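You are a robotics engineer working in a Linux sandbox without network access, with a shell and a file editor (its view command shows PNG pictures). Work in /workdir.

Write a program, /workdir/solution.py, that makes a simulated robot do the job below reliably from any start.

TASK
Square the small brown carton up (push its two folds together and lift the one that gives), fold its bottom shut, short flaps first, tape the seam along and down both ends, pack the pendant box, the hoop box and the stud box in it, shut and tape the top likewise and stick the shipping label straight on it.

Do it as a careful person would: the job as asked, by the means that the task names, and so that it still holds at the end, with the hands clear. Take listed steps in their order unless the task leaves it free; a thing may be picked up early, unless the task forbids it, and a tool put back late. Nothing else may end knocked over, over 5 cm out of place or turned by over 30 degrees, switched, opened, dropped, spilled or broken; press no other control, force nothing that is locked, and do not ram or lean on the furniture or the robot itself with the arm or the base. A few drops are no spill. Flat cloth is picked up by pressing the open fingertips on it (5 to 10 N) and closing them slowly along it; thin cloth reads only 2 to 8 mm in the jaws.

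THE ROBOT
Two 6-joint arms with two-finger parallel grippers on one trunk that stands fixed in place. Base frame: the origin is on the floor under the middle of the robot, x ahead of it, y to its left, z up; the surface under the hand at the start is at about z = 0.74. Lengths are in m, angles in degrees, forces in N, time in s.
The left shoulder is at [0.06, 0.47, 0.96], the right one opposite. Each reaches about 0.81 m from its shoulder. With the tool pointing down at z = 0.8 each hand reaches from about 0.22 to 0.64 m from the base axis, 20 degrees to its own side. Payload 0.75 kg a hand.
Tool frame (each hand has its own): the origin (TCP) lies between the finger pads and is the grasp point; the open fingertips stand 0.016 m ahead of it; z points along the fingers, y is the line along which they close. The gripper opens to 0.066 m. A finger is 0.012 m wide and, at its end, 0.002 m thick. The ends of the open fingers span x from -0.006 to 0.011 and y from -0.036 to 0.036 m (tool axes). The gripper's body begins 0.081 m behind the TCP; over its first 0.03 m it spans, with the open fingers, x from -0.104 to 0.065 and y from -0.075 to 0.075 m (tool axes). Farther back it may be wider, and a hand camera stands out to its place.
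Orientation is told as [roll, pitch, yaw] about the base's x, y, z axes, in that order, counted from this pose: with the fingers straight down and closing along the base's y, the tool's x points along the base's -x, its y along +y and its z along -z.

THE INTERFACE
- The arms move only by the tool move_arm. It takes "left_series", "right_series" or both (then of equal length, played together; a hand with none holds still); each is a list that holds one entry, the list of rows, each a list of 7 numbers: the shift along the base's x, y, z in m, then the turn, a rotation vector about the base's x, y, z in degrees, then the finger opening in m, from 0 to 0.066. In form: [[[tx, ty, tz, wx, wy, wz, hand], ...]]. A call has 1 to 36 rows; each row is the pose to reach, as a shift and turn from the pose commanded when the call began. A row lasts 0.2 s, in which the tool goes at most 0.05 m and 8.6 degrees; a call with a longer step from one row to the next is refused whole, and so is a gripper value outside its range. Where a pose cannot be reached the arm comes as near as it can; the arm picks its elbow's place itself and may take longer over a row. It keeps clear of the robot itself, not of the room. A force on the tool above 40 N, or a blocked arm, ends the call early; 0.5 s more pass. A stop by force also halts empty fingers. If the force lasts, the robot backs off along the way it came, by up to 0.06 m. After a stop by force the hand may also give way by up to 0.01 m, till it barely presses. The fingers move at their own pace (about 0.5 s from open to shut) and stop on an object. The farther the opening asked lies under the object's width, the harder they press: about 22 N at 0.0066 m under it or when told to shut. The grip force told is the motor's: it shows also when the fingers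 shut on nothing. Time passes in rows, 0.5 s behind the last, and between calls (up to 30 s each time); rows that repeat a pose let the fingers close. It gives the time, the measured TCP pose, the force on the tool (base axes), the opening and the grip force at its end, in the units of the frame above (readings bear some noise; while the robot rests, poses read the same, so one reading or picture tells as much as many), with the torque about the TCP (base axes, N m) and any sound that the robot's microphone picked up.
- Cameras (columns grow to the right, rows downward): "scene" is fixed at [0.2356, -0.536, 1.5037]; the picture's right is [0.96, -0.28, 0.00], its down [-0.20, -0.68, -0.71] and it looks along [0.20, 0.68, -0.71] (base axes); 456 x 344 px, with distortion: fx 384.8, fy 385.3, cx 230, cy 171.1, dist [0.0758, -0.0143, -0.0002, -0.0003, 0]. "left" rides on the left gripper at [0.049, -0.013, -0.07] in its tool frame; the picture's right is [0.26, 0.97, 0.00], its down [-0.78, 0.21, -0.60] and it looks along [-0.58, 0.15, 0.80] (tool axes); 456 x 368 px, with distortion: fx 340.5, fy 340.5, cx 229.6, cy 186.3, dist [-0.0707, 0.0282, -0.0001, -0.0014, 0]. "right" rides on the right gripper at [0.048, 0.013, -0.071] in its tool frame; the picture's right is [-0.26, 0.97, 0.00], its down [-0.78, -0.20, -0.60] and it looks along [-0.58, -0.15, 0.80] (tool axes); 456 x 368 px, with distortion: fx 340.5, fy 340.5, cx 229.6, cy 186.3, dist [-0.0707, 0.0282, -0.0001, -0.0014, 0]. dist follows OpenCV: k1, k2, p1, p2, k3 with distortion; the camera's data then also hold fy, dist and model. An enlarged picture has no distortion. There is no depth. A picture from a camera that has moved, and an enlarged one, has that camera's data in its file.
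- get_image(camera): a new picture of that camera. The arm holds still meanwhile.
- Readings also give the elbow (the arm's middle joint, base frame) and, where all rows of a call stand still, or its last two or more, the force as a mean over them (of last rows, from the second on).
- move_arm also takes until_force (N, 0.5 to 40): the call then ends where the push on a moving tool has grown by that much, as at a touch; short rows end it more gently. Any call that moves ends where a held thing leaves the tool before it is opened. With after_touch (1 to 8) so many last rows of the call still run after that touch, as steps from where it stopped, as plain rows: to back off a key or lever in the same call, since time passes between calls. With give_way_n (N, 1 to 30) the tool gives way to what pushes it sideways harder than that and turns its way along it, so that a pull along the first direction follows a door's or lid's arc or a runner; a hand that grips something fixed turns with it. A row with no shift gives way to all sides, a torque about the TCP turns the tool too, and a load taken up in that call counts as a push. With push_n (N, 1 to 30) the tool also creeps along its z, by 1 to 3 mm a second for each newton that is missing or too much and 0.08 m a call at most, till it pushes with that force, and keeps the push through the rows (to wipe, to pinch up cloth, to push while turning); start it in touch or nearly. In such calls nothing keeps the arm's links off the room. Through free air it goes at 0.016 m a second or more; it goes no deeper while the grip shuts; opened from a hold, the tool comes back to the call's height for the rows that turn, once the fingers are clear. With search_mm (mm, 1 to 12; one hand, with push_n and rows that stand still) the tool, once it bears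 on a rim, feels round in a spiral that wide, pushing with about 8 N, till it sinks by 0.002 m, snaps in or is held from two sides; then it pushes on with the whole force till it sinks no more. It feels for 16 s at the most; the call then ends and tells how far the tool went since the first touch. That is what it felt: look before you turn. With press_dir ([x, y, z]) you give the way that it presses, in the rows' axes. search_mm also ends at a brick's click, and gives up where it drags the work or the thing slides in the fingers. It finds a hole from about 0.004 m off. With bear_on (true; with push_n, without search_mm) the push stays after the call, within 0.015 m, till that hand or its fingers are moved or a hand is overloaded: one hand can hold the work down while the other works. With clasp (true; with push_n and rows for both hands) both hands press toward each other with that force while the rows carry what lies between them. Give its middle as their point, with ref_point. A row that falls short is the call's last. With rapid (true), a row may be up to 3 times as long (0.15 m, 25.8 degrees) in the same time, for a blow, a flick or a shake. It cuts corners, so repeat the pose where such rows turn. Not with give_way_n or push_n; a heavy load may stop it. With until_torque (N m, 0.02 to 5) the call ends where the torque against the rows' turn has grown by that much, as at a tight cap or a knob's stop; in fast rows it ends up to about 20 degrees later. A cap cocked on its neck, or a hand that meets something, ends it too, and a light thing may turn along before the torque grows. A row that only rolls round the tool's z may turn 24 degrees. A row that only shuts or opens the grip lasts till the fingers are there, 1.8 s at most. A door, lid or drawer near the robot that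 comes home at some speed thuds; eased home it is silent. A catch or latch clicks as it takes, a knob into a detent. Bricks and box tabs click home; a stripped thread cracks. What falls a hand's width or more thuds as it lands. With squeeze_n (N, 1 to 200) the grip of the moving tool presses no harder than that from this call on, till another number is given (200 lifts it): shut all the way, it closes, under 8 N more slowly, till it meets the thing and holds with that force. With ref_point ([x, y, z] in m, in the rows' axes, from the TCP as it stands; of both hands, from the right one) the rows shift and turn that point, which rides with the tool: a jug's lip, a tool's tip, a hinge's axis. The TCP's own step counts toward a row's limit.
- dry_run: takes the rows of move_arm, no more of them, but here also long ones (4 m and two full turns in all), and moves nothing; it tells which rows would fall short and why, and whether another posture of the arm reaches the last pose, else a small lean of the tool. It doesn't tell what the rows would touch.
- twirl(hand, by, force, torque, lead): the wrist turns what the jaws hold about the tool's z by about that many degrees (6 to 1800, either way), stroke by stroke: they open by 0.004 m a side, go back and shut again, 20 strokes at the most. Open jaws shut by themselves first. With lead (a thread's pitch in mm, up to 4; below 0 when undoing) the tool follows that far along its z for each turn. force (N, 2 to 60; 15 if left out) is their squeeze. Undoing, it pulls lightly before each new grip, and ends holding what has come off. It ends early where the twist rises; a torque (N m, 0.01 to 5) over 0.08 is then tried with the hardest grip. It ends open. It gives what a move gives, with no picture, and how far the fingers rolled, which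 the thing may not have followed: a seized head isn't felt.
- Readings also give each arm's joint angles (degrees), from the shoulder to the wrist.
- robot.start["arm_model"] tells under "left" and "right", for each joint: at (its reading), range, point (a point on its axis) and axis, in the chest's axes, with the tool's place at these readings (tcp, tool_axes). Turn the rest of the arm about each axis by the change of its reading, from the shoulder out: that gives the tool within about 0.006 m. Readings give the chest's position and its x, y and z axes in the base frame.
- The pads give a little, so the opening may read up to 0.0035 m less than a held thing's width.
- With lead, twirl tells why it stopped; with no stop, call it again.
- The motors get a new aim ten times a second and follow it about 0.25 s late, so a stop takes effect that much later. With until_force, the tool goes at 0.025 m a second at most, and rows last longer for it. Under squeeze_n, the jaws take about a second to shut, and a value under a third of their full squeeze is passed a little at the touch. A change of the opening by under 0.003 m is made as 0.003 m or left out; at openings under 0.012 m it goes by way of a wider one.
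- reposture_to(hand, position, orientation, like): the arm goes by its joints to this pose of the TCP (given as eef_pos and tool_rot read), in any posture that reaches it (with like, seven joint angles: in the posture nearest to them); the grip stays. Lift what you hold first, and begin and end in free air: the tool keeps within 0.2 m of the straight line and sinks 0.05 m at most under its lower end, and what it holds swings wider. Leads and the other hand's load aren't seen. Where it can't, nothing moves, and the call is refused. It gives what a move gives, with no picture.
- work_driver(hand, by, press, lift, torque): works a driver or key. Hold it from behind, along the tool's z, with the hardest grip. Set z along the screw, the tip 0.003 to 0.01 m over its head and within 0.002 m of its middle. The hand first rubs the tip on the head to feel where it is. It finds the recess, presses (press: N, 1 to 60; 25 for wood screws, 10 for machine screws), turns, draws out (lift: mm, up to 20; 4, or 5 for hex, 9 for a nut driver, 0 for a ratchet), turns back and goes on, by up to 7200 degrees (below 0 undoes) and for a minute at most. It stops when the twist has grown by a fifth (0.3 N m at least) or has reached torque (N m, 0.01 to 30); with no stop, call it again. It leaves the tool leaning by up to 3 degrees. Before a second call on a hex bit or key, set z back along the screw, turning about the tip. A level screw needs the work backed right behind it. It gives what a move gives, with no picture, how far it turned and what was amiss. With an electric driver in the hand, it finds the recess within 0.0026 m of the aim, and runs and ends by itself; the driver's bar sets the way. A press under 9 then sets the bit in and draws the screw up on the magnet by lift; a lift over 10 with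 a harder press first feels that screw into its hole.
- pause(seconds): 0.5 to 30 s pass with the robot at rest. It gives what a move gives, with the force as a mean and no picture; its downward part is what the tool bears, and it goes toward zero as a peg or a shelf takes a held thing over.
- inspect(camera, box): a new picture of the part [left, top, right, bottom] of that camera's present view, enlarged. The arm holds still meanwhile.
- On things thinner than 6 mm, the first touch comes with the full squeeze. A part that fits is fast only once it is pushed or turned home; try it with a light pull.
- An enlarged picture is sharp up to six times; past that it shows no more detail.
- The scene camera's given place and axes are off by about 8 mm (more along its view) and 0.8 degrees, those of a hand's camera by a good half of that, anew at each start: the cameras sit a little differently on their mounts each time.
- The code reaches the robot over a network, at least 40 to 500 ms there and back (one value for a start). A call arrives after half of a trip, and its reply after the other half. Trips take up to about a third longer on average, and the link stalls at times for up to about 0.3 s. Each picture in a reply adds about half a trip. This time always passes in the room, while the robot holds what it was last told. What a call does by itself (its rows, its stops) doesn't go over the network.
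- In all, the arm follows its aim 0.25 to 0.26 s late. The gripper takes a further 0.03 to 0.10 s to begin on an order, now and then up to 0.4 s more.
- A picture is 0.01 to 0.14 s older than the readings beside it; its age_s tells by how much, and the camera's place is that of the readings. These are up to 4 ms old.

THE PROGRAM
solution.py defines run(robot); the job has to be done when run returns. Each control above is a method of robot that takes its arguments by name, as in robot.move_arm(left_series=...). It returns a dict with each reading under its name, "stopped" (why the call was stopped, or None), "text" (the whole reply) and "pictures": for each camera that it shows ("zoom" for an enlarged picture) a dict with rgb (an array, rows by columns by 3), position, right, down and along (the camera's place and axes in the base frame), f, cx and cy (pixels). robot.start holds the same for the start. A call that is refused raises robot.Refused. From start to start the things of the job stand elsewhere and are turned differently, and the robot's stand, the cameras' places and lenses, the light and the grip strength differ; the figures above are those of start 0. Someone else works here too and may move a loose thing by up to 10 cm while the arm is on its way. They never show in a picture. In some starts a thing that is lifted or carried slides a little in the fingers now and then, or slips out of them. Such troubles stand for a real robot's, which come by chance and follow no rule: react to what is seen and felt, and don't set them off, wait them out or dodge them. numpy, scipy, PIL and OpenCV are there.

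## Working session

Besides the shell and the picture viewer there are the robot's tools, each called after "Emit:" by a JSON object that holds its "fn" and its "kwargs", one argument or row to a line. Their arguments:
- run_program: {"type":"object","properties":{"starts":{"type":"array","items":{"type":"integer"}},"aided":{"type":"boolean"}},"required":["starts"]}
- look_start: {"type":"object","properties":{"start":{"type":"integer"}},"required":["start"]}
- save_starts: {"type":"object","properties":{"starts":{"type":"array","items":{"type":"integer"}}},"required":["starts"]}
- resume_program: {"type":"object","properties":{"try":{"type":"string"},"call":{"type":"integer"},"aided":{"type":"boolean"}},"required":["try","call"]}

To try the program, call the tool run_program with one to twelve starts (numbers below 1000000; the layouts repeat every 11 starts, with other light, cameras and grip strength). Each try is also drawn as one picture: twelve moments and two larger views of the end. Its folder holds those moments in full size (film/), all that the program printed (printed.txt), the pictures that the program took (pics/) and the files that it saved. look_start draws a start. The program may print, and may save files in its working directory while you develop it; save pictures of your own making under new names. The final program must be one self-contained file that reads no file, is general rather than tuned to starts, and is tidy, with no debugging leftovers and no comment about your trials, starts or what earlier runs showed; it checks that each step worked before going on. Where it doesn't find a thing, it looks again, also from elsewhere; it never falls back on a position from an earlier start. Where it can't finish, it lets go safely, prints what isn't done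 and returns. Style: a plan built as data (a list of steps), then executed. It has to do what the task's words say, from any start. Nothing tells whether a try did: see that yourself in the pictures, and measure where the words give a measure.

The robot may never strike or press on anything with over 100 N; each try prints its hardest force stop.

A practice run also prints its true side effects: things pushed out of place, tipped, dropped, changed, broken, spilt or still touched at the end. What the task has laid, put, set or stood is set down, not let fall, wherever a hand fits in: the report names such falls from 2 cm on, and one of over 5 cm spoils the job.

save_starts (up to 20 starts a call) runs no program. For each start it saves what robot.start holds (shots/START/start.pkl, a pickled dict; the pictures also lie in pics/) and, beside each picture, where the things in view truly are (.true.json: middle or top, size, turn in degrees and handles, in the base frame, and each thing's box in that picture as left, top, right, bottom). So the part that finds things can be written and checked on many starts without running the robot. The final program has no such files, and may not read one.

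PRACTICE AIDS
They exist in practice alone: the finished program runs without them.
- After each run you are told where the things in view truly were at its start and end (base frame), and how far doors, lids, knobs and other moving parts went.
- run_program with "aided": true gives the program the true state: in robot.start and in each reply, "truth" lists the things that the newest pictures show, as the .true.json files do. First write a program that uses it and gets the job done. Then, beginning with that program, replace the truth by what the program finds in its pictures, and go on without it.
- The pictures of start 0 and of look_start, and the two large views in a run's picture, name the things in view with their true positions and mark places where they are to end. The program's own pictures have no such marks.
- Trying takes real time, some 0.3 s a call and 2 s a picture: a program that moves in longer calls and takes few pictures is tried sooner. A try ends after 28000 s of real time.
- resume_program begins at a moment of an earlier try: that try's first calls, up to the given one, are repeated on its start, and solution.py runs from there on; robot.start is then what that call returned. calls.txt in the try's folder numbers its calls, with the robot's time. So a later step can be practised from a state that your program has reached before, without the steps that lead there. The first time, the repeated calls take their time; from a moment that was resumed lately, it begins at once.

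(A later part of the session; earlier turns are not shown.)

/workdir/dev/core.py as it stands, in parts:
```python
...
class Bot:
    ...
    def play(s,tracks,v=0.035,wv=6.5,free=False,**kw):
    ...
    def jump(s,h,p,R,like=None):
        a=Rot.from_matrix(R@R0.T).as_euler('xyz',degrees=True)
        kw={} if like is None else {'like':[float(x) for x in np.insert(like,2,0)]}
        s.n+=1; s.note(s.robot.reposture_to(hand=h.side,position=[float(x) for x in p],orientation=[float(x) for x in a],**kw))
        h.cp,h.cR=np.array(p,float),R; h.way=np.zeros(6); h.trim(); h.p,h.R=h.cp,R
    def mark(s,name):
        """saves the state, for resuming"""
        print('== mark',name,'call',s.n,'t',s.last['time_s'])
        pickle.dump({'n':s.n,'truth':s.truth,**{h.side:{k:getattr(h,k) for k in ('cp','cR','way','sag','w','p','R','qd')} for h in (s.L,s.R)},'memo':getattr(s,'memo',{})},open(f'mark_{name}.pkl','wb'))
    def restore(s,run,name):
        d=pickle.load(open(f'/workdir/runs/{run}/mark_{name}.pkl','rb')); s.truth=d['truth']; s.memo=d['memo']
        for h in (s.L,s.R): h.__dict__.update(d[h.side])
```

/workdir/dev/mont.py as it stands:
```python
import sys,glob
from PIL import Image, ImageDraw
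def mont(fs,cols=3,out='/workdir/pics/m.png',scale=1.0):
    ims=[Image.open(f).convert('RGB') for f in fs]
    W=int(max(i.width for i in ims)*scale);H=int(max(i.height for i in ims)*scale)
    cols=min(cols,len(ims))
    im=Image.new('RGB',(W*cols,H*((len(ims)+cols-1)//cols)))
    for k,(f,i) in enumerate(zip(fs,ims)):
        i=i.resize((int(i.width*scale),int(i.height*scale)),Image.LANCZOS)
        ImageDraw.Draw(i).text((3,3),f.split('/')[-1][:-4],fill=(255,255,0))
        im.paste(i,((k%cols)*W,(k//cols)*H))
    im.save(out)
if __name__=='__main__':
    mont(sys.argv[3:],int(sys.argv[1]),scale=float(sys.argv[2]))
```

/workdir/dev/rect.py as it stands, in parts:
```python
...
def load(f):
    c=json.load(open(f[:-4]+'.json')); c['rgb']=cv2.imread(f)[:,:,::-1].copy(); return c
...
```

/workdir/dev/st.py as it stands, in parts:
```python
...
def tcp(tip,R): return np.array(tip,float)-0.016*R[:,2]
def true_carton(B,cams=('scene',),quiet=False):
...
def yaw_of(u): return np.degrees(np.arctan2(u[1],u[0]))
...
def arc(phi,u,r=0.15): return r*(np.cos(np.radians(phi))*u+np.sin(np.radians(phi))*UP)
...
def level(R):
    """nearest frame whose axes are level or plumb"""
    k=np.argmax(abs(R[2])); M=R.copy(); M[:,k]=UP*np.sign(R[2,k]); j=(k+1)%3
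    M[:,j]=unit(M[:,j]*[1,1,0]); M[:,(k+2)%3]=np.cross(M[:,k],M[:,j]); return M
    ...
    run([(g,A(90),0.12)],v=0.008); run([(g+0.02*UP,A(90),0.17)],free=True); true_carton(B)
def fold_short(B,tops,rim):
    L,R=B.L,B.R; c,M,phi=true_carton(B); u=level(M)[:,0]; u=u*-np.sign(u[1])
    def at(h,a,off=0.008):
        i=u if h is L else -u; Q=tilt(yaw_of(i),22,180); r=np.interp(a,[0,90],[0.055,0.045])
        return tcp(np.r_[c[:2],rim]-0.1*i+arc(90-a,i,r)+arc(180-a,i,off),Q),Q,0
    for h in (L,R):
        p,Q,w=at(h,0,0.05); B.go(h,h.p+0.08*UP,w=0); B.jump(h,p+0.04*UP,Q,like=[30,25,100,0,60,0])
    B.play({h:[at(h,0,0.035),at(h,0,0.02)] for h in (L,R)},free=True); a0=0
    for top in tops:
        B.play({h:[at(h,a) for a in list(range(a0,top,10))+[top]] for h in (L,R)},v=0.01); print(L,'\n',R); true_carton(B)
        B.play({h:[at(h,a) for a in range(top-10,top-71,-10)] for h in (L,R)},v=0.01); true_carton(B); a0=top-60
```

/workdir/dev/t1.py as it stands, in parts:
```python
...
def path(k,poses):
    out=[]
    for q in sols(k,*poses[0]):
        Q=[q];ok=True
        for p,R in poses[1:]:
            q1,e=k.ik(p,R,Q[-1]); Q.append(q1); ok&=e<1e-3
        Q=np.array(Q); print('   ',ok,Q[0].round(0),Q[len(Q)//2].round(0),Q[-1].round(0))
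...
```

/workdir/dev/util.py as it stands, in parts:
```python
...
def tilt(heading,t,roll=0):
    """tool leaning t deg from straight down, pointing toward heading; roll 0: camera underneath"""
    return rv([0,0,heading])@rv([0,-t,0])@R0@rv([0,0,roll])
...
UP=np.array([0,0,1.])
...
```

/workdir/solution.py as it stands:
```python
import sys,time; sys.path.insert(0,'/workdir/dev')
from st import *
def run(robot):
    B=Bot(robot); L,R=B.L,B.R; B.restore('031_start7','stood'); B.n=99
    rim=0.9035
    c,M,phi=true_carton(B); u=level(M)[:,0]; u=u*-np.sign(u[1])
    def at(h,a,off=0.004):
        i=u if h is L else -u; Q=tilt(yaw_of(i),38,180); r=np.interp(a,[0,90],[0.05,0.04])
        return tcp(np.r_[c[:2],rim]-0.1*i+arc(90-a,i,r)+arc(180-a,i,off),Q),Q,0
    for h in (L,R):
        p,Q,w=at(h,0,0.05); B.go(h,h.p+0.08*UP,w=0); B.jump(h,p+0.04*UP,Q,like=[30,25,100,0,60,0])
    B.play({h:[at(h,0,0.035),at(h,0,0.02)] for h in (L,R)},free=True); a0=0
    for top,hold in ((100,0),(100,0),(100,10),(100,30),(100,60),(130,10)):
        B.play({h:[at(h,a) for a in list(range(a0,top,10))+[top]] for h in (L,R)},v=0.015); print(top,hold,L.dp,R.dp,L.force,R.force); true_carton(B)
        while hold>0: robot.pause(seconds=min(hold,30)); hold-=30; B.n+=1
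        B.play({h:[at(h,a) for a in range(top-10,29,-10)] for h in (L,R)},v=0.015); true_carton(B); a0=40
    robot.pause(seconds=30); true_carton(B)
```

Emit:
{"fn": "resume_program", "kwargs": {
  "try": "031_start7",
  "call": 99,
  "aided": true
}}

```text
start 7: the program ran to its end; ended at 326 s after 37 calls; force stops 0; side effects: order carton left bottom is still touched; order carton back bottom is still touched; picture: runs/032_start7/film.png
truly, at the start (base frame, m): pendant box middle [0.26, -0.044, 0.757], turned 0.0 degrees; small brown carton inside top [0.33, 0.275, 0.818], turned -90.0 degrees; hoop box middle [0.549, 0.082, 0.757], turned -180.0 degrees; stud box middle [0.413, -0.146, 0.757], turned 34.0 degrees; shipping label middle [0.563, -0.05, 0.815], turned -90.0 degrees; small brown carton right wall middle [0.37, 0.1, 0.744], turned to 2.0 degrees (shut 90.0, open 0.0); small brown carton left wall middle [0.37, 0.3, 0.748], turned to 2.0 degrees (shut 90.0, open 0.0); small brown carton back wall middle [0.37, 0.125, 0.751], turned to 178.0 degrees (shut 90.0, open 0.0); small brown carton right bottom flap middle [0.29, 0.1, 0.744], turned to -0.0 degrees (shut 90.0, open 0.0); small brown carton left top flap middle [0.45, 0.3, 0.748], turned to 0.0 degrees (shut 90.0, open 0.0); small brown carton front top flap middle [0.454, 0.275, 0.742], turned to 0.0 degrees (shut 90.0, open 0.0); small brown carton back bottom flap middle [0.286, 0.125, 0.751], turned to 0.0 degrees (shut 90.0, open 0.0); small brown carton right top flap middle [0.45, 0.1, 0.744], turned to -0.0 degrees (shut 90.0, open 0.0); small brown carton left bottom flap middle [0.29, 0.3, 0.748], turned to 0.0 degrees (shut 90.0, open 0.0);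 small brown carton back top flap middle [0.454, 0.125, 0.751], turned to 0.0 degrees (shut 90.0, open 0.0); small brown carton front bottom flap middle [0.286, 0.275, 0.742], turned to 0.0 degrees (shut 90.0, open 0.0)
truly, at the end (base frame, m): small brown carton middle [0.299, 0.011, 0.875], turned -30.0 degrees; small brown carton inside top [0.341, 0.069, 0.923], turned -30.0 degrees; hoop box middle [0.549, 0.082, 0.757], turned 180.0 degrees; shipping label middle [0.563, -0.05, 0.815], turned -90.0 degrees; small brown carton front bottom flap middle [0.305, -0.005, 0.957], turned to -0.8 degrees (shut 90.0, open 0.0); small brown carton left bottom flap middle [0.29, 0.077, 0.969], turned to 3.5 degrees (shut 90.0, open 0.0); small brown carton back bottom flap middle [0.445, 0.059, 0.957], turned to -0.5 degrees (shut 90.0, open 0.0); small brown carton left wall middle [0.283, 0.093, 0.892], turned to 53.9 degrees (shut 90.0, open 0.0); small brown carton back wall middle [0.438, 0.074, 0.875], turned to 126.1 degrees (shut 90.0, open 0.0); small brown carton right bottom flap middle [0.461, -0.023, 0.937], turned to 0.9 degrees (shut 90.0, open 0.0); small brown carton left top flap middle [0.276, 0.108, 0.813], turned to 0.0 degrees (shut 90.0, open 0.0); small brown carton right wall middle [0.455, -0.009, 0.858], turned to 53.9 degrees (shut 90.0, open 0.0); small brown carton front top flap middle [0.292, 0.027, 0.793], turned to 0.8 degrees (shut 90.0, open 0.0); small brown carton back top flap middle [0.432, 0.089, 0.793], turned to -0.5 degrees (shut 90.0, open 0.0); label feeder middle [0.601, -0.05, 0.777], turned -90.0 degrees; black fan pendant middle [0.505, -0.315, 0.77], turned -90.0 degrees
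truly, parts that move: small brown carton right wall turns from 90 (shut) to 0 (open) degrees: 2 at the start, 2 to 135 on the way, 53.9 at the end; small brown carton left wall turns from 90 (shut) to 0 (open) degrees: 2 at the start, 2 to 135 on the way, 53.9 at the end; small brown carton back wall turns from 90 (shut) to 0 (open) degrees: 178 at the start, 45 to 178 on the way, 126.1 at the end; small brown carton right bottom flap turns from 90 (shut) to 0 (open) degrees: -0 at the start, -0 to 1.5 on the way, 0.9 at the end; small brown carton left top flap turns from 90 (shut) to 0 (open) degrees: 0 at the start, 0 to 0 on the way, 0 at the end; small brown carton front top flap turns from 90 (shut) to 0 (open) degrees: 0 at the start, -1 to 1.4 on the way, 0.8 at the end; small brown carton back bottom flap turns from 90 (shut) to 0 (open) degrees: 0 at the start, -1.4 to 0 on the way, -0.5 at the end; small brown carton right top flap turns from 90 (shut) to 0 (open) degrees: -0 at the start, -0 to -0 on the way, -0 at the end
  t143.8 carton [0.334 0.031 0.861] u [-0.24 -0.97 -0.  ] v [-0.  0. -1.] phi 91.5 
100 0 [ 0.0034  0.0007 -0.0028] [-0.0019  0.0004  0.0034] [2.3 0.7 3.5] [ 0.  -0.4  5.8]
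  t154.9 carton [0.334 0.035 0.861] u [ 0.42 -0.91 -0.  ] v [-0.  0. -1.] phi 30.9 fB:-2 lB:4
  t157.3 carton [0.335 0.039 0.884] u [ 0.53 -0.85 -0.06] v [ 0.01  0.08 -1.  ] phi 48.5 lB:4
100 0 [ 0.0025  0.0012 -0.0012] [ 0.0042 -0.0004  0.0074] [ 1.2 -0.9  2.1] [ 1.2 -0.4  8.5]
  t159.6 carton [0.338 0.033 0.861] u [ 0.5  -0.87 -0.  ] v [-0.  0. -1.] phi 31.4 fB:-2 lB:4
  t161.9 carton [0.337 0.036 0.887] u [ 0.53 -0.84 -0.04] v [ 0.04  0.07 -1.  ] phi 48.9 lB:4
100 10 [ 0.0025  0.0007 -0.003 ] [-0.0008  0.0002  0.0005] [1.5 0.  3.3] [0.2 0.5 5.1]
  t164.2 carton [0.34  0.03  0.861] u [ 0.54 -0.84 -0.  ] v [-0.  0. -1.] phi 33.4 fB:-2 lB:4
  t177.1 carton [0.353 0.033 0.87 ] u [ 0.72 -0.69 -0.09] v [-0.01  0.11 -0.99] phi 53.3 lB:4
100 30 [ 0.0038  0.0005 -0.003 ] [-0.0005  0.0022  0.0055] [ 2.2 -0.3  4.8] [ 0.6 -0.6  7.5]
  t179.4 carton [0.362 0.018 0.861] u [ 0.8  -0.59 -0.  ] v [-0.  0. -1.] phi 42.1 lB:4
  t212.4 carton [0.365 0.036 0.875] u [ 0.84 -0.52 -0.16] v [-0.08  0.18 -0.98] phi 55.2 lB:4
100 60 [ 0.0014 -0.0008 -0.0028] [0.0003 0.0015 0.0055] [ 1.9 -0.3  4.4] [ 0.  -0.4  6.6]
  t214.7 carton [0.366 0.017 0.861] u [ 0.85 -0.53 -0.  ] v [-0.  0. -1.] phi 42.0 lB:4
  t278.3 carton [0.368 0.036 0.876] u [ 0.86 -0.49 -0.18] v [-0.09  0.19 -0.98] phi 56.6 lB:4
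130 10 [ 0.001  -0.006   0.0099] [-0.0009  0.0001 -0.0005] [-2.6  0.4 17.2] [1.6 1.9 3.2]
  t281.4 carton [0.371 0.015 0.861] u [ 0.87 -0.49 -0.  ] v [-0. -0. -1.] phi 42.6 lB:4
  t295.0 carton [0.369 0.041 0.875] u [ 0.85 -0.49 -0.17] v [-0.09  0.19 -0.98] phi 53.7 lB:4
  t295.0 carton [0.368 0.042 0.875] u [ 0.85 -0.5  -0.16] v [-0.08  0.18 -0.98] phi 53.9 lB:4
```

View /workdir/runs/032_start7/film.png

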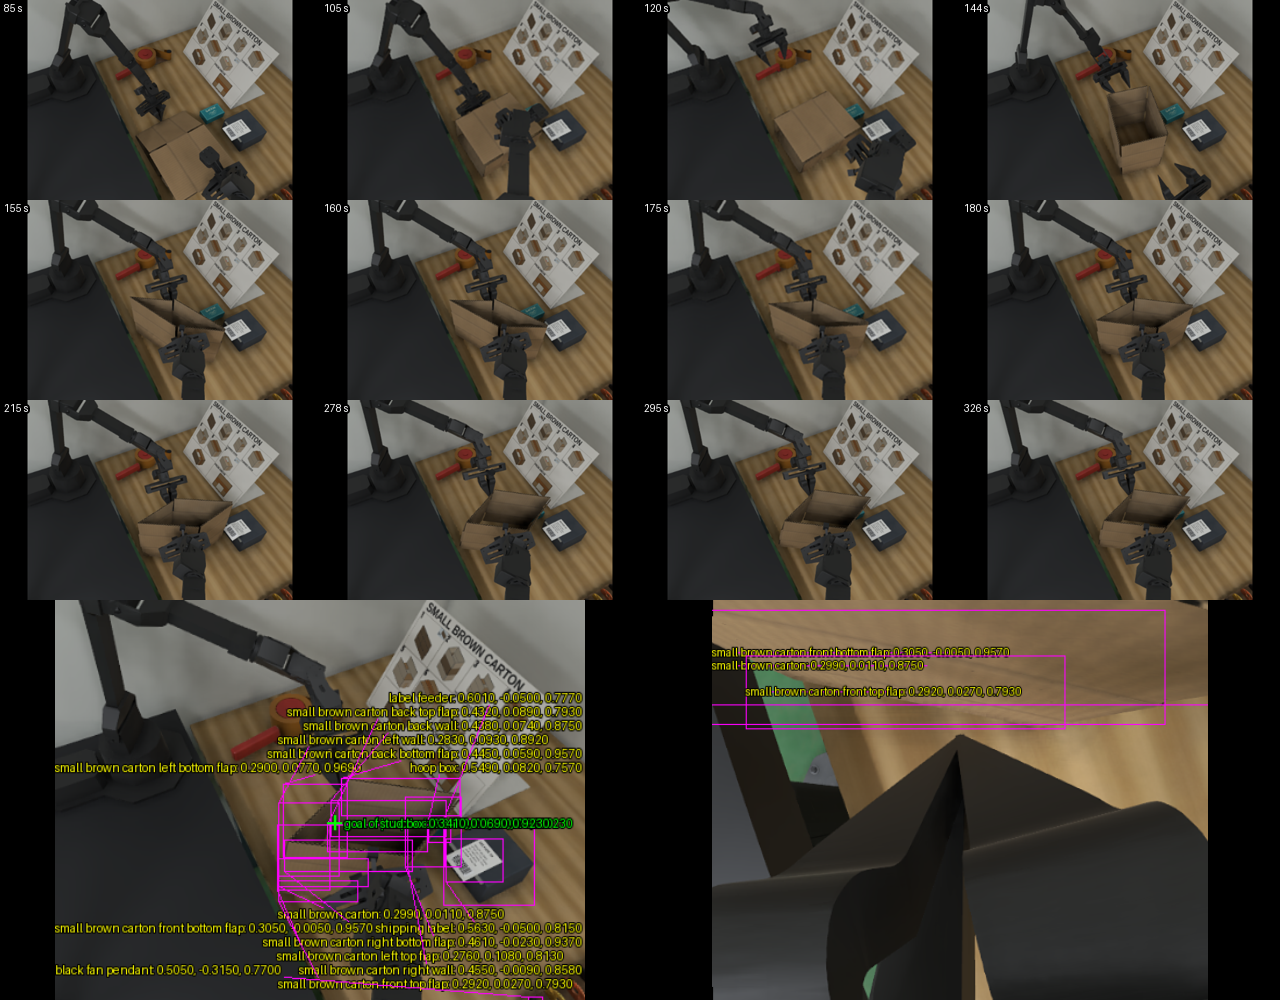

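```bash
cd /workdir
sed -i 's/arc(180-a,i,off),Q),Q,0$/arc(180-a,i,off),Q),Q,0.066/; s/B.go(h,h.p+0.08\*UP,w=0)/B.go(h,h.p+0.08*UP)/' solution.py; sed -i 's/print(top,hold,L.dp,R.dp,L.force,R.force)/print(top,hold,(L.dp*1e3).round(),(R.dp*1e3).round(),L.force,R.force)/' solution.py; grep -n "0.066" solution.py
```

```text
9:        return tcp(np.r_[c[:2],rim]-0.1*i+arc(90-a,i,r)+arc(180-a,i,off),Q),Q,0.066
```

Emit:
{"fn": "resume_program", "kwargs": {
  "try": "031_start7",
  "call": 99,
  "aided": true
}}

```text
start 7: the program ran to its end; ended at 327 s after 37 calls; force stops 0; side effects: none; picture: runs/033_start7/film.png
truly, at the start (base frame, m): pendant box middle [0.26, -0.044, 0.757], turned 0.0 degrees; small brown carton inside top [0.33, 0.275, 0.818], turned -90.0 degrees; hoop box middle [0.549, 0.082, 0.757], turned -180.0 degrees; stud box middle [0.413, -0.146, 0.757], turned 34.0 degrees; shipping label middle [0.563, -0.05, 0.815], turned -90.0 degrees; small brown carton right wall middle [0.37, 0.1, 0.744], turned to 2.0 degrees (shut 90.0, open 0.0); small brown carton left wall middle [0.37, 0.3, 0.748], turned to 2.0 degrees (shut 90.0, open 0.0); small brown carton back wall middle [0.37, 0.125, 0.751], turned to 178.0 degrees (shut 90.0, open 0.0); small brown carton right bottom flap middle [0.29, 0.1, 0.744], turned to -0.0 degrees (shut 90.0, open 0.0); small brown carton left top flap middle [0.45, 0.3, 0.748], turned to 0.0 degrees (shut 90.0, open 0.0); small brown carton front top flap middle [0.454, 0.275, 0.742], turned to 0.0 degrees (shut 90.0, open 0.0); small brown carton back bottom flap middle [0.286, 0.125, 0.751], turned to 0.0 degrees (shut 90.0, open 0.0); small brown carton right top flap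 middle [0.45, 0.1, 0.744], turned to -0.0 degrees (shut 90.0, open 0.0); small brown carton left bottom flap middle [0.29, 0.3, 0.748], turned to 0.0 degrees (shut 90.0, open 0.0); small brown carton back top flap middle [0.454, 0.125, 0.751], turned to 0.0 degrees (shut 90.0, open 0.0); small brown carton front bottom flap middle [0.286, 0.275, 0.742], turned to 0.0 degrees (shut 90.0, open 0.0)
truly, at the end (base frame, m): small brown carton middle [0.268, 0.12, 0.861], turned -99.0 degrees; small brown carton inside top [0.343, 0.108, 0.901], turned -99.0 degrees; hoop box middle [0.549, 0.082, 0.757], turned -180.0 degrees; shipping label middle [0.563, -0.05, 0.815], turned -90.0 degrees; small brown carton right bottom flap middle [0.326, 0.002, 0.941], turned to 1.7 degrees (shut 90.0, open 0.0); small brown carton left bottom flap middle [0.353, 0.181, 0.935], turned to 33.3 degrees (shut 90.0, open 0.0); small brown carton back bottom flap middle [0.415, 0.082, 0.945], turned to 1.4 degrees (shut 90.0, open 0.0); small brown carton front bottom flap middle [0.267, 0.121, 0.945], turned to -1.5 degrees (shut 90.0, open 0.0); small brown carton right wall middle [0.325, 0.001, 0.861], turned to 84.6 degrees (shut 90.0, open 0.0); small brown carton back wall middle [0.416, 0.082, 0.861], turned to 95.4 degrees (shut 90.0, open 0.0); small brown carton left wall middle [0.359, 0.202, 0.861], turned to 84.6 degrees (shut 90.0, open 0.0); small brown carton right top flap middle [0.325, 0.001, 0.782], turned to -0.0 degrees (shut 90.0, open 0.0); small brown carton back top flap middle [0.415, 0.082, 0.778], turned to 1.9 degrees (shut 90.0, open 0.0); small brown carton left top flap middle [0.359, 0.202, 0.782], turned to 0.0 degrees (shut 90.0, open 0.0); small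 brown carton front top flap middle [0.267, 0.121, 0.778], turned to -0.9 degrees (shut 90.0, open 0.0); label feeder middle [0.601, -0.05, 0.777], turned -90.0 degrees
truly, parts that move: small brown carton right wall turns from 90 (shut) to 0 (open) degrees: 2 at the start, 2 to 91.5 on the way, 84.6 at the end; small brown carton left wall turns from 90 (shut) to 0 (open) degrees: 2 at the start, 2 to 91.5 on the way, 84.6 at the end; small brown carton back wall turns from 90 (shut) to 0 (open) degrees: 178 at the start, 88.5 to 178 on the way, 95.4 at the end; small brown carton right bottom flap turns from 90 (shut) to 0 (open) degrees: -0 at the start, -0 to 2.1 on the way, 1.7 at the end; small brown carton left top flap turns from 90 (shut) to 0 (open) degrees: 0 at the start, 0 to 0 on the way, 0 at the end; small brown carton front top flap turns from 90 (shut) to 0 (open) degrees: 0 at the start, -1.7 to 0.9 on the way, -0.9 at the end; small brown carton back bottom flap turns from 90 (shut) to 0 (open) degrees: 0 at the start, 0 to 3.3 on the way, 1.4 at the end; small brown carton right top flap turns from 90 (shut) to 0 (open) degrees: -0 at the start, -0 to -0 on the way, -0 at the end
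  t143.8 carton [0.334 0.031 0.861] u [-0.24 -0.97 -0.  ] v [-0.  0. -1.] phi 91.5 
100 0 [ 7. -1. 16.] [-2.  0. -1.] [ 0.8  2.2 17.3] [-0.3 -1.8  6.1]
  t155.2 carton [0.35  0.082 0.861] u [-0.08 -1.   -0.  ] v [-0.  0. -1.] phi 86.1 bt:4 fB:-3 lB:65 rB:2
  t157.7 carton [0.346 0.083 0.861] u [-0.08 -1.   -0.  ] v [-0.  0. -1.] phi 85.9 lB:33
100 0 [-1. -8. 17.] [-4.  2. -1.] [-0.6 -2.3 16.7] [0.8 1.2 3.9]
  t160.0 carton [0.346 0.086 0.863] u [-0.11 -0.99  0.01] v [-0.   -0.01 -1.  ] phi 86.1 bt:3 lB:58
  t162.3 carton [0.344 0.085 0.861] u [-0.11 -0.99 -0.  ] v [-0.  0. -1.] phi 85.5 lB:33
100 10 [-1. -8. 16.] [-3.  1. -1.] [ 1.1 -3.8 15.3] [1.4 0.5 3.5]
  t164.6 carton [0.344 0.087 0.862] u [-0.12 -0.99  0.01] v [-0.   -0.01 -1.  ] phi 86.1 bt:2 lB:58
  t177.6 carton [0.342 0.087 0.861] u [-0.12 -0.99 -0.  ] v [-0.  0. -1.] phi 85.6 lB:33
100 30 [-1. -8. 17.] [-3.  2. -0.] [ 1.2 -3.7 16.2] [1.5 0.9 3.5]
  t179.9 carton [0.344 0.091 0.864] u [-0.13 -0.99  0.03] v [-0.01 -0.03 -1.  ] phi 85.8 bt:2 lB:54
  t212.8 carton [0.344 0.093 0.861] u [-0.11 -0.99 -0.  ] v [-0.  0. -1.] phi 85.5 lB:33
100 60 [-1. -9. 17.] [-4.  1. -1.] [ 2.1 -4.6 16.6] [0.7 1.3 2.5]
  t215.1 carton [0.345 0.095 0.862] u [-0.11 -0.99  0.01] v [-0.   -0.01 -1.  ] phi 85.4 lB:50
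  t278.7 carton [0.343 0.096 0.861] u [-0.12 -0.99 -0.  ] v [-0.  0. -1.] phi 84.9 lB:33
130 10 [  2. -18.  35.] [-3.  2. -0.] [-0.6 -5.1 28.1] [0.8 2.8 3.3]
  t281.7 carton [0.35  0.098 0.861] u [-0.14 -0.99  0.  ] v [-0. -0. -1.] phi 84.2 bB:3 bt:7 fB:-4 lB:53
  t295.4 carton [0.342 0.101 0.861] u [-0.16 -0.99 -0.  ] v [-0.  0. -1.] phi 84.6 lB:33
  t295.4 carton [0.342 0.101 0.861] u [-0.16 -0.99 -0.  ] v [-0.  0. -1.] phi 84.6 lB:33
```

```bash
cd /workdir
python3 - <<'E'
s=open('dev/st.py').read()
a=s.index('def fold_short')
s=s[:a]+'''class Ends:
    def __init__(s,B,rim):
        s.B=B; s.rim=rim; s.look()
    def look(s):
        c,M,phi=true_carton(s.B); u=level(M)[:,0]; s.u=u*-np.sign(u[1]); s.c=np.r_[c[:2],s.rim]
    def inward(s,h): return s.u if h.side=='left' else -s.u
    def flap(s,h,a,off=0.004,t=38):
        i=s.inward(h); Q=tilt(yaw_of(i),t,180); r=np.interp(a,[0,90],[0.05,0.045])
        return tcp(s.c-0.1*i+arc(90-a,i,r)+arc(180-a,i,off),Q),Q,0.066
    def wall(s,h,off,depth=0.015,t=55):
        i=s.inward(h); Q=tilt(yaw_of(i),t,180)
        return tcp(s.c-(0.104+off)*i-depth*UP,Q),Q,0.066
'''
open('dev/st.py','w').write(s)
E
cat > solution.py <<'E'
import sys,time; sys.path.insert(0,'/workdir/dev')
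from st import *
def run(robot):
    B=Bot(robot); L,R=B.L,B.R; B.restore('031_start7','stood'); B.n=99
    E=Ends(B,0.9035)
    for h in (L,R):
        p,Q,w=E.wall(h,0.05); B.go(h,h.p+0.04*UP); B.jump(h,p+0.04*UP,Q,like=[30,25,100,0,60,0])
    for h,g,plan in ((L,R,((100,0),(100,0),(100,10),(100,30),(125,20))),(R,L,((125,20),))):
        B.play({h:[E.flap(h,0,0.05),E.flap(h,0,0.025)],g:[E.wall(g,0.05),E.wall(g,0.02)]},free=True); B.play({g:[E.wall(g,0.001)]},v=0.01); a0=0
        for top,hold in plan:
            B.play({h:[E.flap(h,a) for a in list(range(a0,top,10))+[top]]},v=0.015); print(top,hold,(h.dp*1e3).round(),(g.dp*1e3).round(),h.force,g.force); true_carton(B)
            while hold>0: robot.pause(seconds=min(hold,30)); hold-=30; B.n+=1
            B.play({h:[E.flap(h,a) for a in range(top-10,29,-10)]},v=0.015); true_carton(B); a0=40
        B.play({h:[E.flap(h,30,0.04),E.flap(h,0,0.05)],g:[E.wall(g,0.05)]},free=True); E.look()
    B.mark('short')
E
```

```text
(no output)
```

Emit:
{"fn": "resume_program", "kwargs": {
  "try": "031_start7",
  "call": 99,
  "aided": true
}}

```text
start 7: the program crashed; ended at 241 s after 32 calls; force stops 0; side effects: none; picture: runs/034_start7/film.png
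truly, at the start (base frame, m): pendant box middle [0.26, -0.044, 0.757], turned 0.0 degrees; small brown carton inside top [0.33, 0.275, 0.818], turned -90.0 degrees; hoop box middle [0.549, 0.082, 0.757], turned -180.0 degrees; stud box middle [0.413, -0.146, 0.757], turned 34.0 degrees; shipping label middle [0.563, -0.05, 0.815], turned -90.0 degrees; small brown carton right wall middle [0.37, 0.1, 0.744], turned to 2.0 degrees (shut 90.0, open 0.0); small brown carton left wall middle [0.37, 0.3, 0.748], turned to 2.0 degrees (shut 90.0, open 0.0); small brown carton back wall middle [0.37, 0.125, 0.751], turned to 178.0 degrees (shut 90.0, open 0.0); small brown carton right bottom flap middle [0.29, 0.1, 0.744], turned to -0.0 degrees (shut 90.0, open 0.0); small brown carton left top flap middle [0.45, 0.3, 0.748], turned to 0.0 degrees (shut 90.0, open 0.0); small brown carton front top flap middle [0.454, 0.275, 0.742], turned to 0.0 degrees (shut 90.0, open 0.0); small brown carton back bottom flap middle [0.286, 0.125, 0.751], turned to 0.0 degrees (shut 90.0, open 0.0); small brown carton right top flap middle [0.45, 0.1, 0.744], turned to -0.0 degrees (shut 90.0, open 0.0); small brown carton left bottom flap middle [0.29, 0.3, 0.748], turned to 0.0 degrees (shut 90.0, open 0.0); small brown carton back top flap middle [0.454, 0.125, 0.751], turned to 0.0 degrees (shut 90.0, open 0.0); small brown carton front bottom flap middle [0.286, 0.275, 0.742], turned to 0.0 degrees (shut 90.0, open 0.0)
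truly, at the end (base frame, m): small brown carton middle [0.263, 0.036, 0.861], turned -46.0 degrees; small brown carton inside top [0.318, 0.089, 0.901], turned -46.0 degrees; hoop box middle [0.549, 0.082, 0.757], turned -180.0 degrees; shipping label middle [0.563, -0.05, 0.815], turned -90.0 degrees; small brown carton back bottom flap middle [0.407, 0.092, 0.945], turned to -1.5 degrees (shut 90.0, open 0.0); small brown carton left bottom flap middle [0.264, 0.136, 0.941], turned to 1.0 degrees (shut 90.0, open 0.0); small brown carton back wall middle [0.406, 0.091, 0.861], turned to 113.7 degrees (shut 90.0, open 0.0); small brown carton left wall middle [0.264, 0.137, 0.861], turned to 66.3 degrees (shut 90.0, open 0.0); small brown carton front bottom flap middle [0.263, 0.035, 0.945], turned to -0.5 degrees (shut 90.0, open 0.0); small brown carton right wall middle [0.405, -0.01, 0.861], turned to 66.3 degrees (shut 90.0, open 0.0); small brown carton right bottom flap middle [0.405, -0.01, 0.941], turned to 0.0 degrees (shut 90.0, open 0.0); small brown carton front top flap middle [0.263, 0.036, 0.778], turned to 0.2 degrees (shut 90.0, open 0.0); small brown carton right top flap middle [0.405, -0.01, 0.782], turned to -0.0 degrees (shut 90.0, open 0.0); small brown carton back top flap middle [0.406, 0.092, 0.778], turned to -0.5 degrees (shut 90.0, open 0.0); small brown carton left top flap middle [0.264, 0.138, 0.782], turned to -1.3 degrees (shut 90.0, open 0.0); black fan pendant middle [0.505, -0.315, 0.77], turned -90.0 degrees
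truly, parts that move: small brown carton right wall turns from 90 (shut) to 0 (open) degrees: 2 at the start, 2 to 91.5 on the way, 66.3 at the end; small brown carton left wall turns from 90 (shut) to 0 (open) degrees: 2 at the start, 2 to 91.5 on the way, 66.3 at the end; small brown carton back wall turns from 90 (shut) to 0 (open) degrees: 178 at the start, 88.5 to 178 on the way, 113.7 at the end; small brown carton right bottom flap turns from 90 (shut) to 0 (open) degrees: -0 at the start, -0 to -0 on the way, 0 at the end; small brown carton left top flap turns from 90 (shut) to 0 (open) degrees: 0 at the start, -1.4 to 0 on the way, -1.3 at the end; small brown carton front top flap turns from 90 (shut) to 0 (open) degrees: 0 at the start, -0.3 to 1.4 on the way, 0.2 at the end; small brown carton back bottom flap turns from 90 (shut) to 0 (open) degrees: 0 at the start, -1.5 to 0 on the way, -1.5 at the end; small brown carton right top flap turns from 90 (shut) to 0 (open) degrees: -0 at the start, -0 to -0 on the way, -0 at the end
  t143.8 carton [0.334 0.031 0.861] u [-0.24 -0.97 -0.  ] v [-0.  0. -1.] phi 91.5 
100 0 [4. 3. 1.] [ 1. -1.  0.] [2.2 0.1 3.8] [-3.9 -6.1 -0.2]
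  t154.9 carton [0.297 0.02  0.861] u [ 0.48 -0.87 -0.  ] v [-0.  0. -1.] phi 43.6 
  t157.2 carton [0.304 0.034 0.872] u [ 0.55 -0.83 -0.07] v [ 0.05  0.12 -0.99] phi 59.8 
100 0 [6. 3. 2.] [ 1. -0.  0.] [2.9 0.1 4.2] [-2.4 -3.5  0.2]
  t159.5 carton [0.306 0.015 0.861] u [ 0.56 -0.83 -0.  ] v [-0.  0. -1.] phi 45.4 
  t161.8 carton [0.311 0.033 0.872] u [ 0.61 -0.79 -0.07] v [ 0.04  0.11 -0.99] phi 60.1 
100 10 [6. 5. 1.] [1. 0. 1.] [3.2 1.2 4.7] [-0.9 -2.9 -0.5]
  t164.1 carton [0.312 0.013 0.861] u [ 0.61 -0.79 -0.  ] v [-0.  0. -1.] phi 46.5 
  t177.0 carton [0.315 0.033 0.871] u [ 0.65 -0.75 -0.06] v [ 0.04  0.11 -0.99] phi 60.5 
100 30 [7. 4. 0.] [1. 1. 1.] [2.4 0.7 4.8] [-0.2 -1.1  1. ]
  t179.3 carton [0.316 0.012 0.861] u [ 0.66 -0.75  0.  ] v [ 0. -0. -1.] phi 46.8 
  t212.3 carton [0.319 0.034 0.872] u [ 0.66 -0.75 -0.04] v [ 0.07  0.12 -0.99] phi 60.1 
125 20 [ 5. -1. 10.] [1. 1. 1.] [ 3.   0.9 13.2] [-0.6 -0.7  0.7]
  t215.2 carton [0.322 0.012 0.861] u [ 0.71 -0.7  -0.  ] v [-0.  0. -1.] phi 46.8 
  t238.6 carton [0.32  0.033 0.875] u [ 0.59 -0.81  0.  ] v [ 0.22  0.16 -0.96] phi 59.6 
  t240.3 carton [0.334 0.063 0.861] u [ 0.7  -0.72 -0.  ] v [-0.  0. -1.] phi 66.3 
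Traceback (most recent call last):
  File "solution.py", line 9, in run
    B.play({h:[E.flap(h,0,0.05),E.flap(h,0,0.025)],g:[E.wall(g,0.05),E.wall(g,0.02)]},free=True); B.play({g:[E.wall(g,0.001)]},v=0.01); a0=0
    ~~~~~~^^^^^^^^^^^^^^^^^^^^^^^^^^^^^^^^^^^^^^^^^^^^^^^^^^^^^^^^^^^^^^^^^^^^^^^^^^^^^^^^^^^^^^
  File "/workdir/dev/core.py", line 61, in play
    rows={h:h.commands(dense[h]) for h in hs}
            ~~~~~~~~~~^^^^^^^^^^
  File "/workdir/dev/core.py", line 30, in commands
    if e>0.006: raise Exception(f'unreachable {s.side} {p.round(3)} z {R[:,2].round(2)} q {q.round(0)} {e:.3f}')
                ^^^^^^^^^^^^^^^^^^^^^^^^^^^^^^^^^^^^^^^^^^^^^^^^^^^^^^^^^^^^^^^^^^^^^^^^^^^^^^^^^^^^^^^^^^^^^^^^
Exception: unreachable left [0.249 0.184 0.911] z [ 0.44 -0.65 -0.62] q [ 57. -12. 153. 175.  12.  -3.] 0.023
```

```bash
cd /workdir; python3 - <<'E'
import json,glob
for f in sorted(glob.glob('shots/7/pics/*scene.true.json')):
    for t in json.load(open(f)) if isinstance(json.load(open(f)),list) else json.load(open(f))['things']:
        if 'carton' in t['name']: print({k:v for k,v in t.items() if k not in('box','handles')})
E
D=runs/034_start7; ls $D/film; python3 dev/mont.py 2 1.6 $(ls $D/pics/*scene.png | tail -12 | head -2)
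```

```text
{'name': 'small brown carton inside', 'top': [0.33, 0.275, 0.818], 'size': [0.188, 0.138], 'yaw': -90.0}
{'name': 'small brown carton right wall', 'centre': [0.37, 0.1, 0.744], 'moves': 'turns', 'axis': [-1.0, 0.0, 0.0], 'pivot': [0.37, 0.175, 0.743], 'now': 2.0, 'shut_open': [90.0, 0.0]}
{'name': 'small brown carton left wall', 'centre': [0.37, 0.3, 0.748], 'moves': 'turns', 'axis': [-1.0, 0.0, 0.0], 'pivot': [0.37, 0.225, 0.749], 'now': 2.0, 'shut_open': [90.0, 0.0]}
{'name': 'small brown carton back wall', 'centre': [0.37, 0.125, 0.751], 'moves': 'turns', 'axis': [-1.0, 0.0, 0.0], 'pivot': [0.37, 0.025, 0.749], 'now': 178.0, 'shut_open': [90.0, 0.0]}
{'name': 'small brown carton right bottom flap', 'centre': [0.29, 0.1, 0.744], 'moves': 'turns', 'axis': [0.0, 1.0, -0.03], 'pivot': [0.328, 0.1, 0.744], 'now': -0.0, 'shut_open': [90.0, 0.0]}
{'name': 'small brown carton left top flap', 'centre': [0.45, 0.3, 0.748], 'moves': 'turns', 'axis': [0.0, 1.0, -0.03], 'pivot': [0.412, 0.3, 0.748], 'now': 0.0, 'shut_open': [90.0, 0.0]}
{'name': 'small brown carton front top flap', 'centre': [0.454, 0.275, 0.742], 'moves': 'turns', 'axis': [0.0, -1.0, 0.0], 'pivot': [0.416, 0.275, 0.742], 'now': 0.0, 'shut_open': [90.0, 0.0]}
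{'name': 'small brown carton back bottom flap', 'centre': [0.286, 0.125, 0.751], 'moves': 'turns', 'axis': [0.0, -1.0, 0.0], 'pivot': [0.324, 0.125, 0.751], 'now': 0.0, 'shut_open': [90.0, 0.0]}
{'name': 'small brown carton right top flap', 'centre': [0.45, 0.1, 0.744], 'moves': 'turns', 'axis': [0.0, -1.0, 0.03], 'pivot': [0.412, 0.1, 0.744], 'now': -0.0, 'shut_open': [90.0, 0.0]}
{'name': 'small brown carton left bottom flap', 'centre': [0.29, 0.3, 0.748], 'moves': 'turns', 'axis': [0.0, -1.0, 0.03], 'pivot': [0.328, 0.3, 0.748], 'now': 0.0, 'shut_open': [90.0, 0.0]}
{'name': 'small brown carton back top flap', 'centre': [0.454, 0.125, 0.751], 'moves': 'turns', 'axis': [0.0, 1.0, 0.0], 'pivot': [0.416, 0.125, 0.751], 'now': 0.0, 'shut_open': [90.0, 0.0]}
{'name': 'small brown carton front bottom flap', 'centre': [0.286, 0.275, 0.742], 'moves': 'turns', 'axis': [0.0, 1.0, 0.0], 'pivot': [0.324, 0.275, 0.742], 'now': 0.0, 'shut_open': [90.0, 0.0]}
00_144s.png
01_144s.png
02_152s.png
03_157s.png
04_162s.png
05_164s.png
06_177s.png
07_179s.png
08_212s.png
09_236s.png
10_239s.png
11_241s.png
```

View /workdir/pics/m.png

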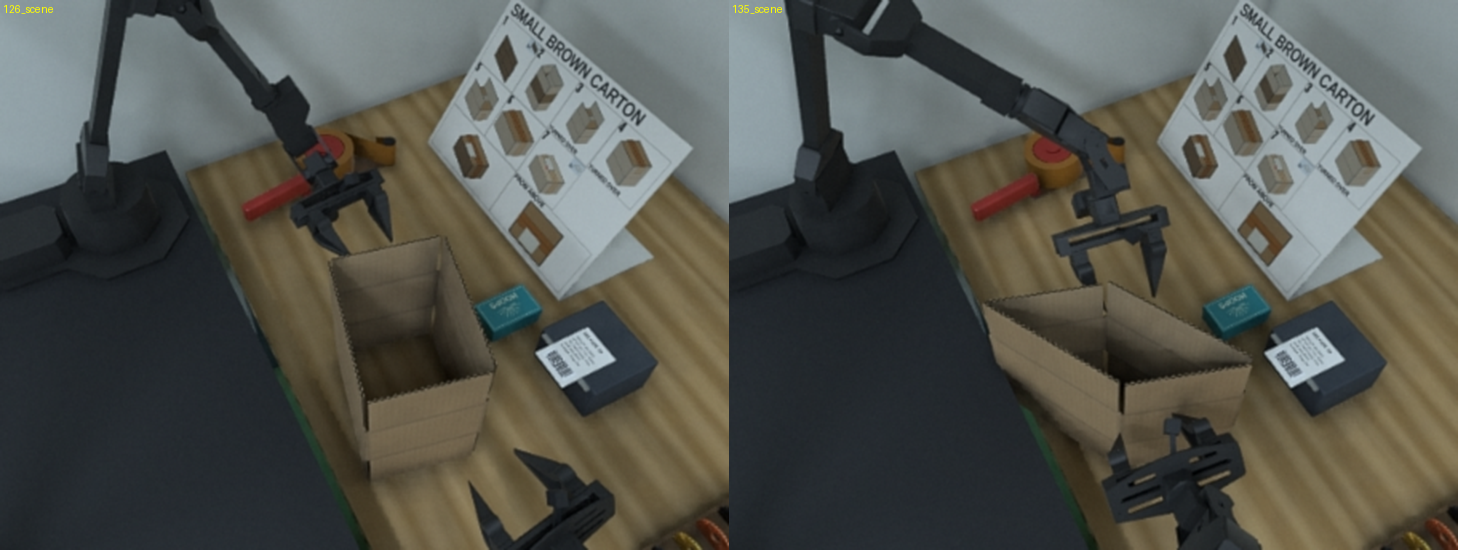

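```bash
cd /workdir; cat > solution.py <<'E'
import sys,time; sys.path.insert(0,'/workdir/dev')
from st import *
def run(robot):
    B=Bot(robot); L,R=B.L,B.R; B.restore('031_start7','stood'); B.n=99
    E=Ends(B,0.9035)
    for h in (L,R):
        p,Q,w=E.wall(h,0.05); B.go(h,h.p+0.04*UP); B.jump(h,p+0.04*UP,Q,like=[30,25,100,0,60,0])
    h,g=L,R
    p,Q,w=E.flap(h,0,0.02); p=p+0.015*UP
    B.play({h:[E.flap(h,0,0.05),(p,Q,w)],g:[E.wall(g,0.05),E.wall(g,0.02)]},free=True); B.play({g:[E.wall(g,0.001)]},v=0.01)
    for k in range(14):
        B.go(h,h.p+0.004*E.u); c,M,phi=true_carton(B,cams=('scene',) if k%4 else ('scene','left'),quiet=True)
        print(k,(h.dp*1e3).round(),h.force,g.force,c.round(3),round(yaw_of(M[:,0])),round(phi,1),[round(B.truth.get(f'carton {n} bottom flap',{}).get('now',99),1) for n in ('left','right','front','back')])
E
```

```text
(no output)
```

Emit:
{"fn": "resume_program", "kwargs": {
  "try": "031_start7",
  "call": 99,
  "aided": true
}}

```text
start 7: the program ran to its end; ended at 168 s after 39 calls; force stops 0; side effects: order carton right is still touched; picture: runs/035_start7/film.png
truly, at the start (base frame, m): pendant box middle [0.26, -0.044, 0.757], turned 0.0 degrees; small brown carton inside top [0.33, 0.275, 0.818], turned -90.0 degrees; hoop box middle [0.549, 0.082, 0.757], turned -180.0 degrees; stud box middle [0.413, -0.146, 0.757], turned 34.0 degrees; shipping label middle [0.563, -0.05, 0.815], turned -90.0 degrees; small brown carton right wall middle [0.37, 0.1, 0.744], turned to 2.0 degrees (shut 90.0, open 0.0); small brown carton left wall middle [0.37, 0.3, 0.748], turned to 2.0 degrees (shut 90.0, open 0.0); small brown carton back wall middle [0.37, 0.125, 0.751], turned to 178.0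 degrees (shut 90.0, open 0.0); small brown carton right bottom flap middle [0.29, 0.1, 0.744], turned to -0.0 degrees (shut 90.0, open 0.0); small brown carton left top flap middle [0.45, 0.3, 0.748], turned to 0.0 degrees (shut 90.0, open 0.0); small brown carton front top flap middle [0.454, 0.275, 0.742], turned to 0.0 degrees (shut 90.0, open 0.0); small brown carton back bottom flap middle [0.286, 0.125, 0.751], turned to 0.0 degrees (shut 90.0, open 0.0); small brown carton right top flap middle [0.45, 0.1, 0.744], turned to -0.0 degrees (shut 90.0, open 0.0); small brown carton left bottom flap middle [0.29, 0.3, 0.748], turned to 0.0 degrees (shut 90.0, open 0.0); small brown carton back top flap middle [0.454, 0.125, 0.751], turned to 0.0 degrees (shut 90.0, open 0.0); small brown carton front bottom flap middle [0.286, 0.275, 0.742], turned to 0.0 degrees (shut 90.0, open 0.0)
truly, at the end (base frame, m): small brown carton middle [0.266, 0.06, 0.861], turned -101.0 degrees; small brown carton inside top [0.341, 0.045, 0.901], turned -101.0 degrees; hoop box middle [0.549, 0.082, 0.757], turned -180.0 degrees; shipping label middle [0.563, -0.05, 0.815], turned -90.0 degrees; small brown carton right wall middle [0.32, -0.06, 0.861], turned to 85.9 degrees (shut 90.0, open 0.0); small brown carton right bottom flap middle [0.32, -0.06, 0.941], turned to 0.0 degrees (shut 90.0, open 0.0); small brown carton left bottom flap middle [0.36, 0.139, 0.941], turned to 0.5 degrees (shut 90.0, open 0.0); small brown carton front bottom flap middle [0.266, 0.06, 0.945], turned to 0.3 degrees (shut 90.0, open 0.0); small brown carton back bottom flap middle [0.414, 0.02, 0.945], turned to 0.0 degrees (shut 90.0, open 0.0); small brown carton right top flap middle [0.32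, -0.06, 0.782], turned to -0.0 degrees (shut 90.0, open 0.0); small brown carton left wall middle [0.36, 0.14, 0.861], turned to 85.9 degrees (shut 90.0, open 0.0); small brown carton back wall middle [0.414, 0.02, 0.861], turned to 94.1 degrees (shut 90.0, open 0.0); small brown carton front top flap middle [0.267, 0.06, 0.778], turned to 0.9 degrees (shut 90.0, open 0.0); small brown carton back top flap middle [0.414, 0.02, 0.778], turned to 0.7 degrees (shut 90.0, open 0.0); small brown carton left top flap middle [0.36, 0.14, 0.782], turned to 0.0 degrees (shut 90.0, open 0.0); label feeder middle [0.601, -0.05, 0.777], turned -90.0 degrees
truly, parts that move: small brown carton right wall turns from 90 (shut) to 0 (open) degrees: 2 at the start, 2 to 91.5 on the way, 85.9 at the end; small brown carton left wall turns from 90 (shut) to 0 (open) degrees: 2 at the start, 2 to 91.5 on the way, 85.9 at the end; small brown carton back wall turns from 90 (shut) to 0 (open) degrees: 178 at the start, 88.5 to 178 on the way, 94.1 at the end; small brown carton right bottom flap turns from 90 (shut) to 0 (open) degrees: -0 at the start, -0 to -0 on the way, 0 at the end; small brown carton left top flap turns from 90 (shut) to 0 (open) degrees: 0 at the start, 0 to 0 on the way, 0 at the end; small brown carton front top flap turns from 90 (shut) to 0 (open) degrees: 0 at the start, 0 to 0.9 on the way, 0.9 at the end; small brown carton back bottom flap turns from 90 (shut) to 0 (open) degrees: 0 at the start, 0 to 0 on the way, 0 at the end; small brown carton right top flap turns from 90 (shut) to 0 (open) degrees: -0 at the start, -0 to -0 on the way, -0 at the end
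  t143.8 carton [0.334 0.031 0.861] u [-0.24 -0.97 -0.  ] v [-0.  0. -1.] phi 91.5 
0 [ 1.  2. -0.] [ 2.4 -0.3  2.7] [-4.9 -6.4  1. ] [0.336 0.039 0.861] -103 87.0 [0.6, 0.0, 0.3, 0.0]
1 [2. 2. 1.] [-6.1  4.6 -0.9] [-3.9 -6.4  1.3] [0.337 0.039 0.861] -103 87.0 [2.4, 0.0, 0.3, 0.0]
2 [3. 3. 2.] [-5.8  5.5 -0.7] [-3.4 -6.1  2.2] [0.337 0.039 0.861] -103 87.0 [4.1, 0.0, 0.3, 0.0]
3 [4. 2. 2.] [-5.9  6.2  0.1] [-4.1 -5.5  1.1] [0.339 0.038 0.861] -102 87.0 [6.0, 0.0, 0.3, 0.0]
4 [1. 1. 2.] [-5.9  4.2 -1.3] [-2.3 -5.   0.9] [0.339 0.039 0.861] -102 86.8 [0.5, 0.0, 0.3, 0.0]
5 [1. 1. 1.] [-5.9  4.9 -0.7] [-3.1 -4.4  1.4] [0.339 0.039 0.861] -102 86.7 [0.5, 0.0, 0.3, 0.0]
6 [1. 1. 1.] [-5.3  4.8 -1. ] [-3.7 -4.2  1.1] [0.339 0.039 0.861] -102 86.5 [0.5, 0.0, 0.3, 0.0]
7 [ 1.  1. -0.] [-6.4  4.9 -1.1] [-2.4 -3.9  1.4] [0.339 0.039 0.861] -101 86.4 [0.5, 0.0, 0.3, 0.0]
8 [ 0. -0.  0.] [-5.3  4.7 -0.2] [-3.  -4.   2.5] [0.34  0.039 0.861] -101 86.3 [0.5, 0.0, 0.3, 0.0]
9 [ 0. -1.  0.] [-4.7  5.6 -1.1] [-2.3 -3.5  2.1] [0.34  0.039 0.861] -101 86.2 [0.5, 0.0, 0.3, 0.0]
10 [ 1. -1.  1.] [-6.2  5.  -0.1] [-2.2 -3.5  1.5] [0.34  0.039 0.861] -101 86.1 [0.5, 0.0, 0.3, 0.0]
11 [ 0. -1.  0.] [-5.9  5.6 -1.7] [-2.1 -3.3  0.5] [0.34  0.04  0.861] -101 86.0 [0.5, 0.0, 0.3, 0.0]
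12 [1. 0. 0.] [-5.1  4.9 -1.1] [-2.7 -3.3  1.7] [0.34  0.04  0.861] -101 86.0 [0.5, 0.0, 0.3, 0.0]
13 [0. 1. 1.] [-5.5  6.6 -1.5] [-1.9 -3.5  1.2] [0.34  0.04  0.861] -101 85.9 [0.5, 0.0, 0.3, 0.0]
```

```bash
cd /workdir; D=$(ls -d runs/* | tail -1); python3 dev/mont.py 2 1.4 $(ls $D/pics/*left.png | tail -4)
```

```text
(no output)
```

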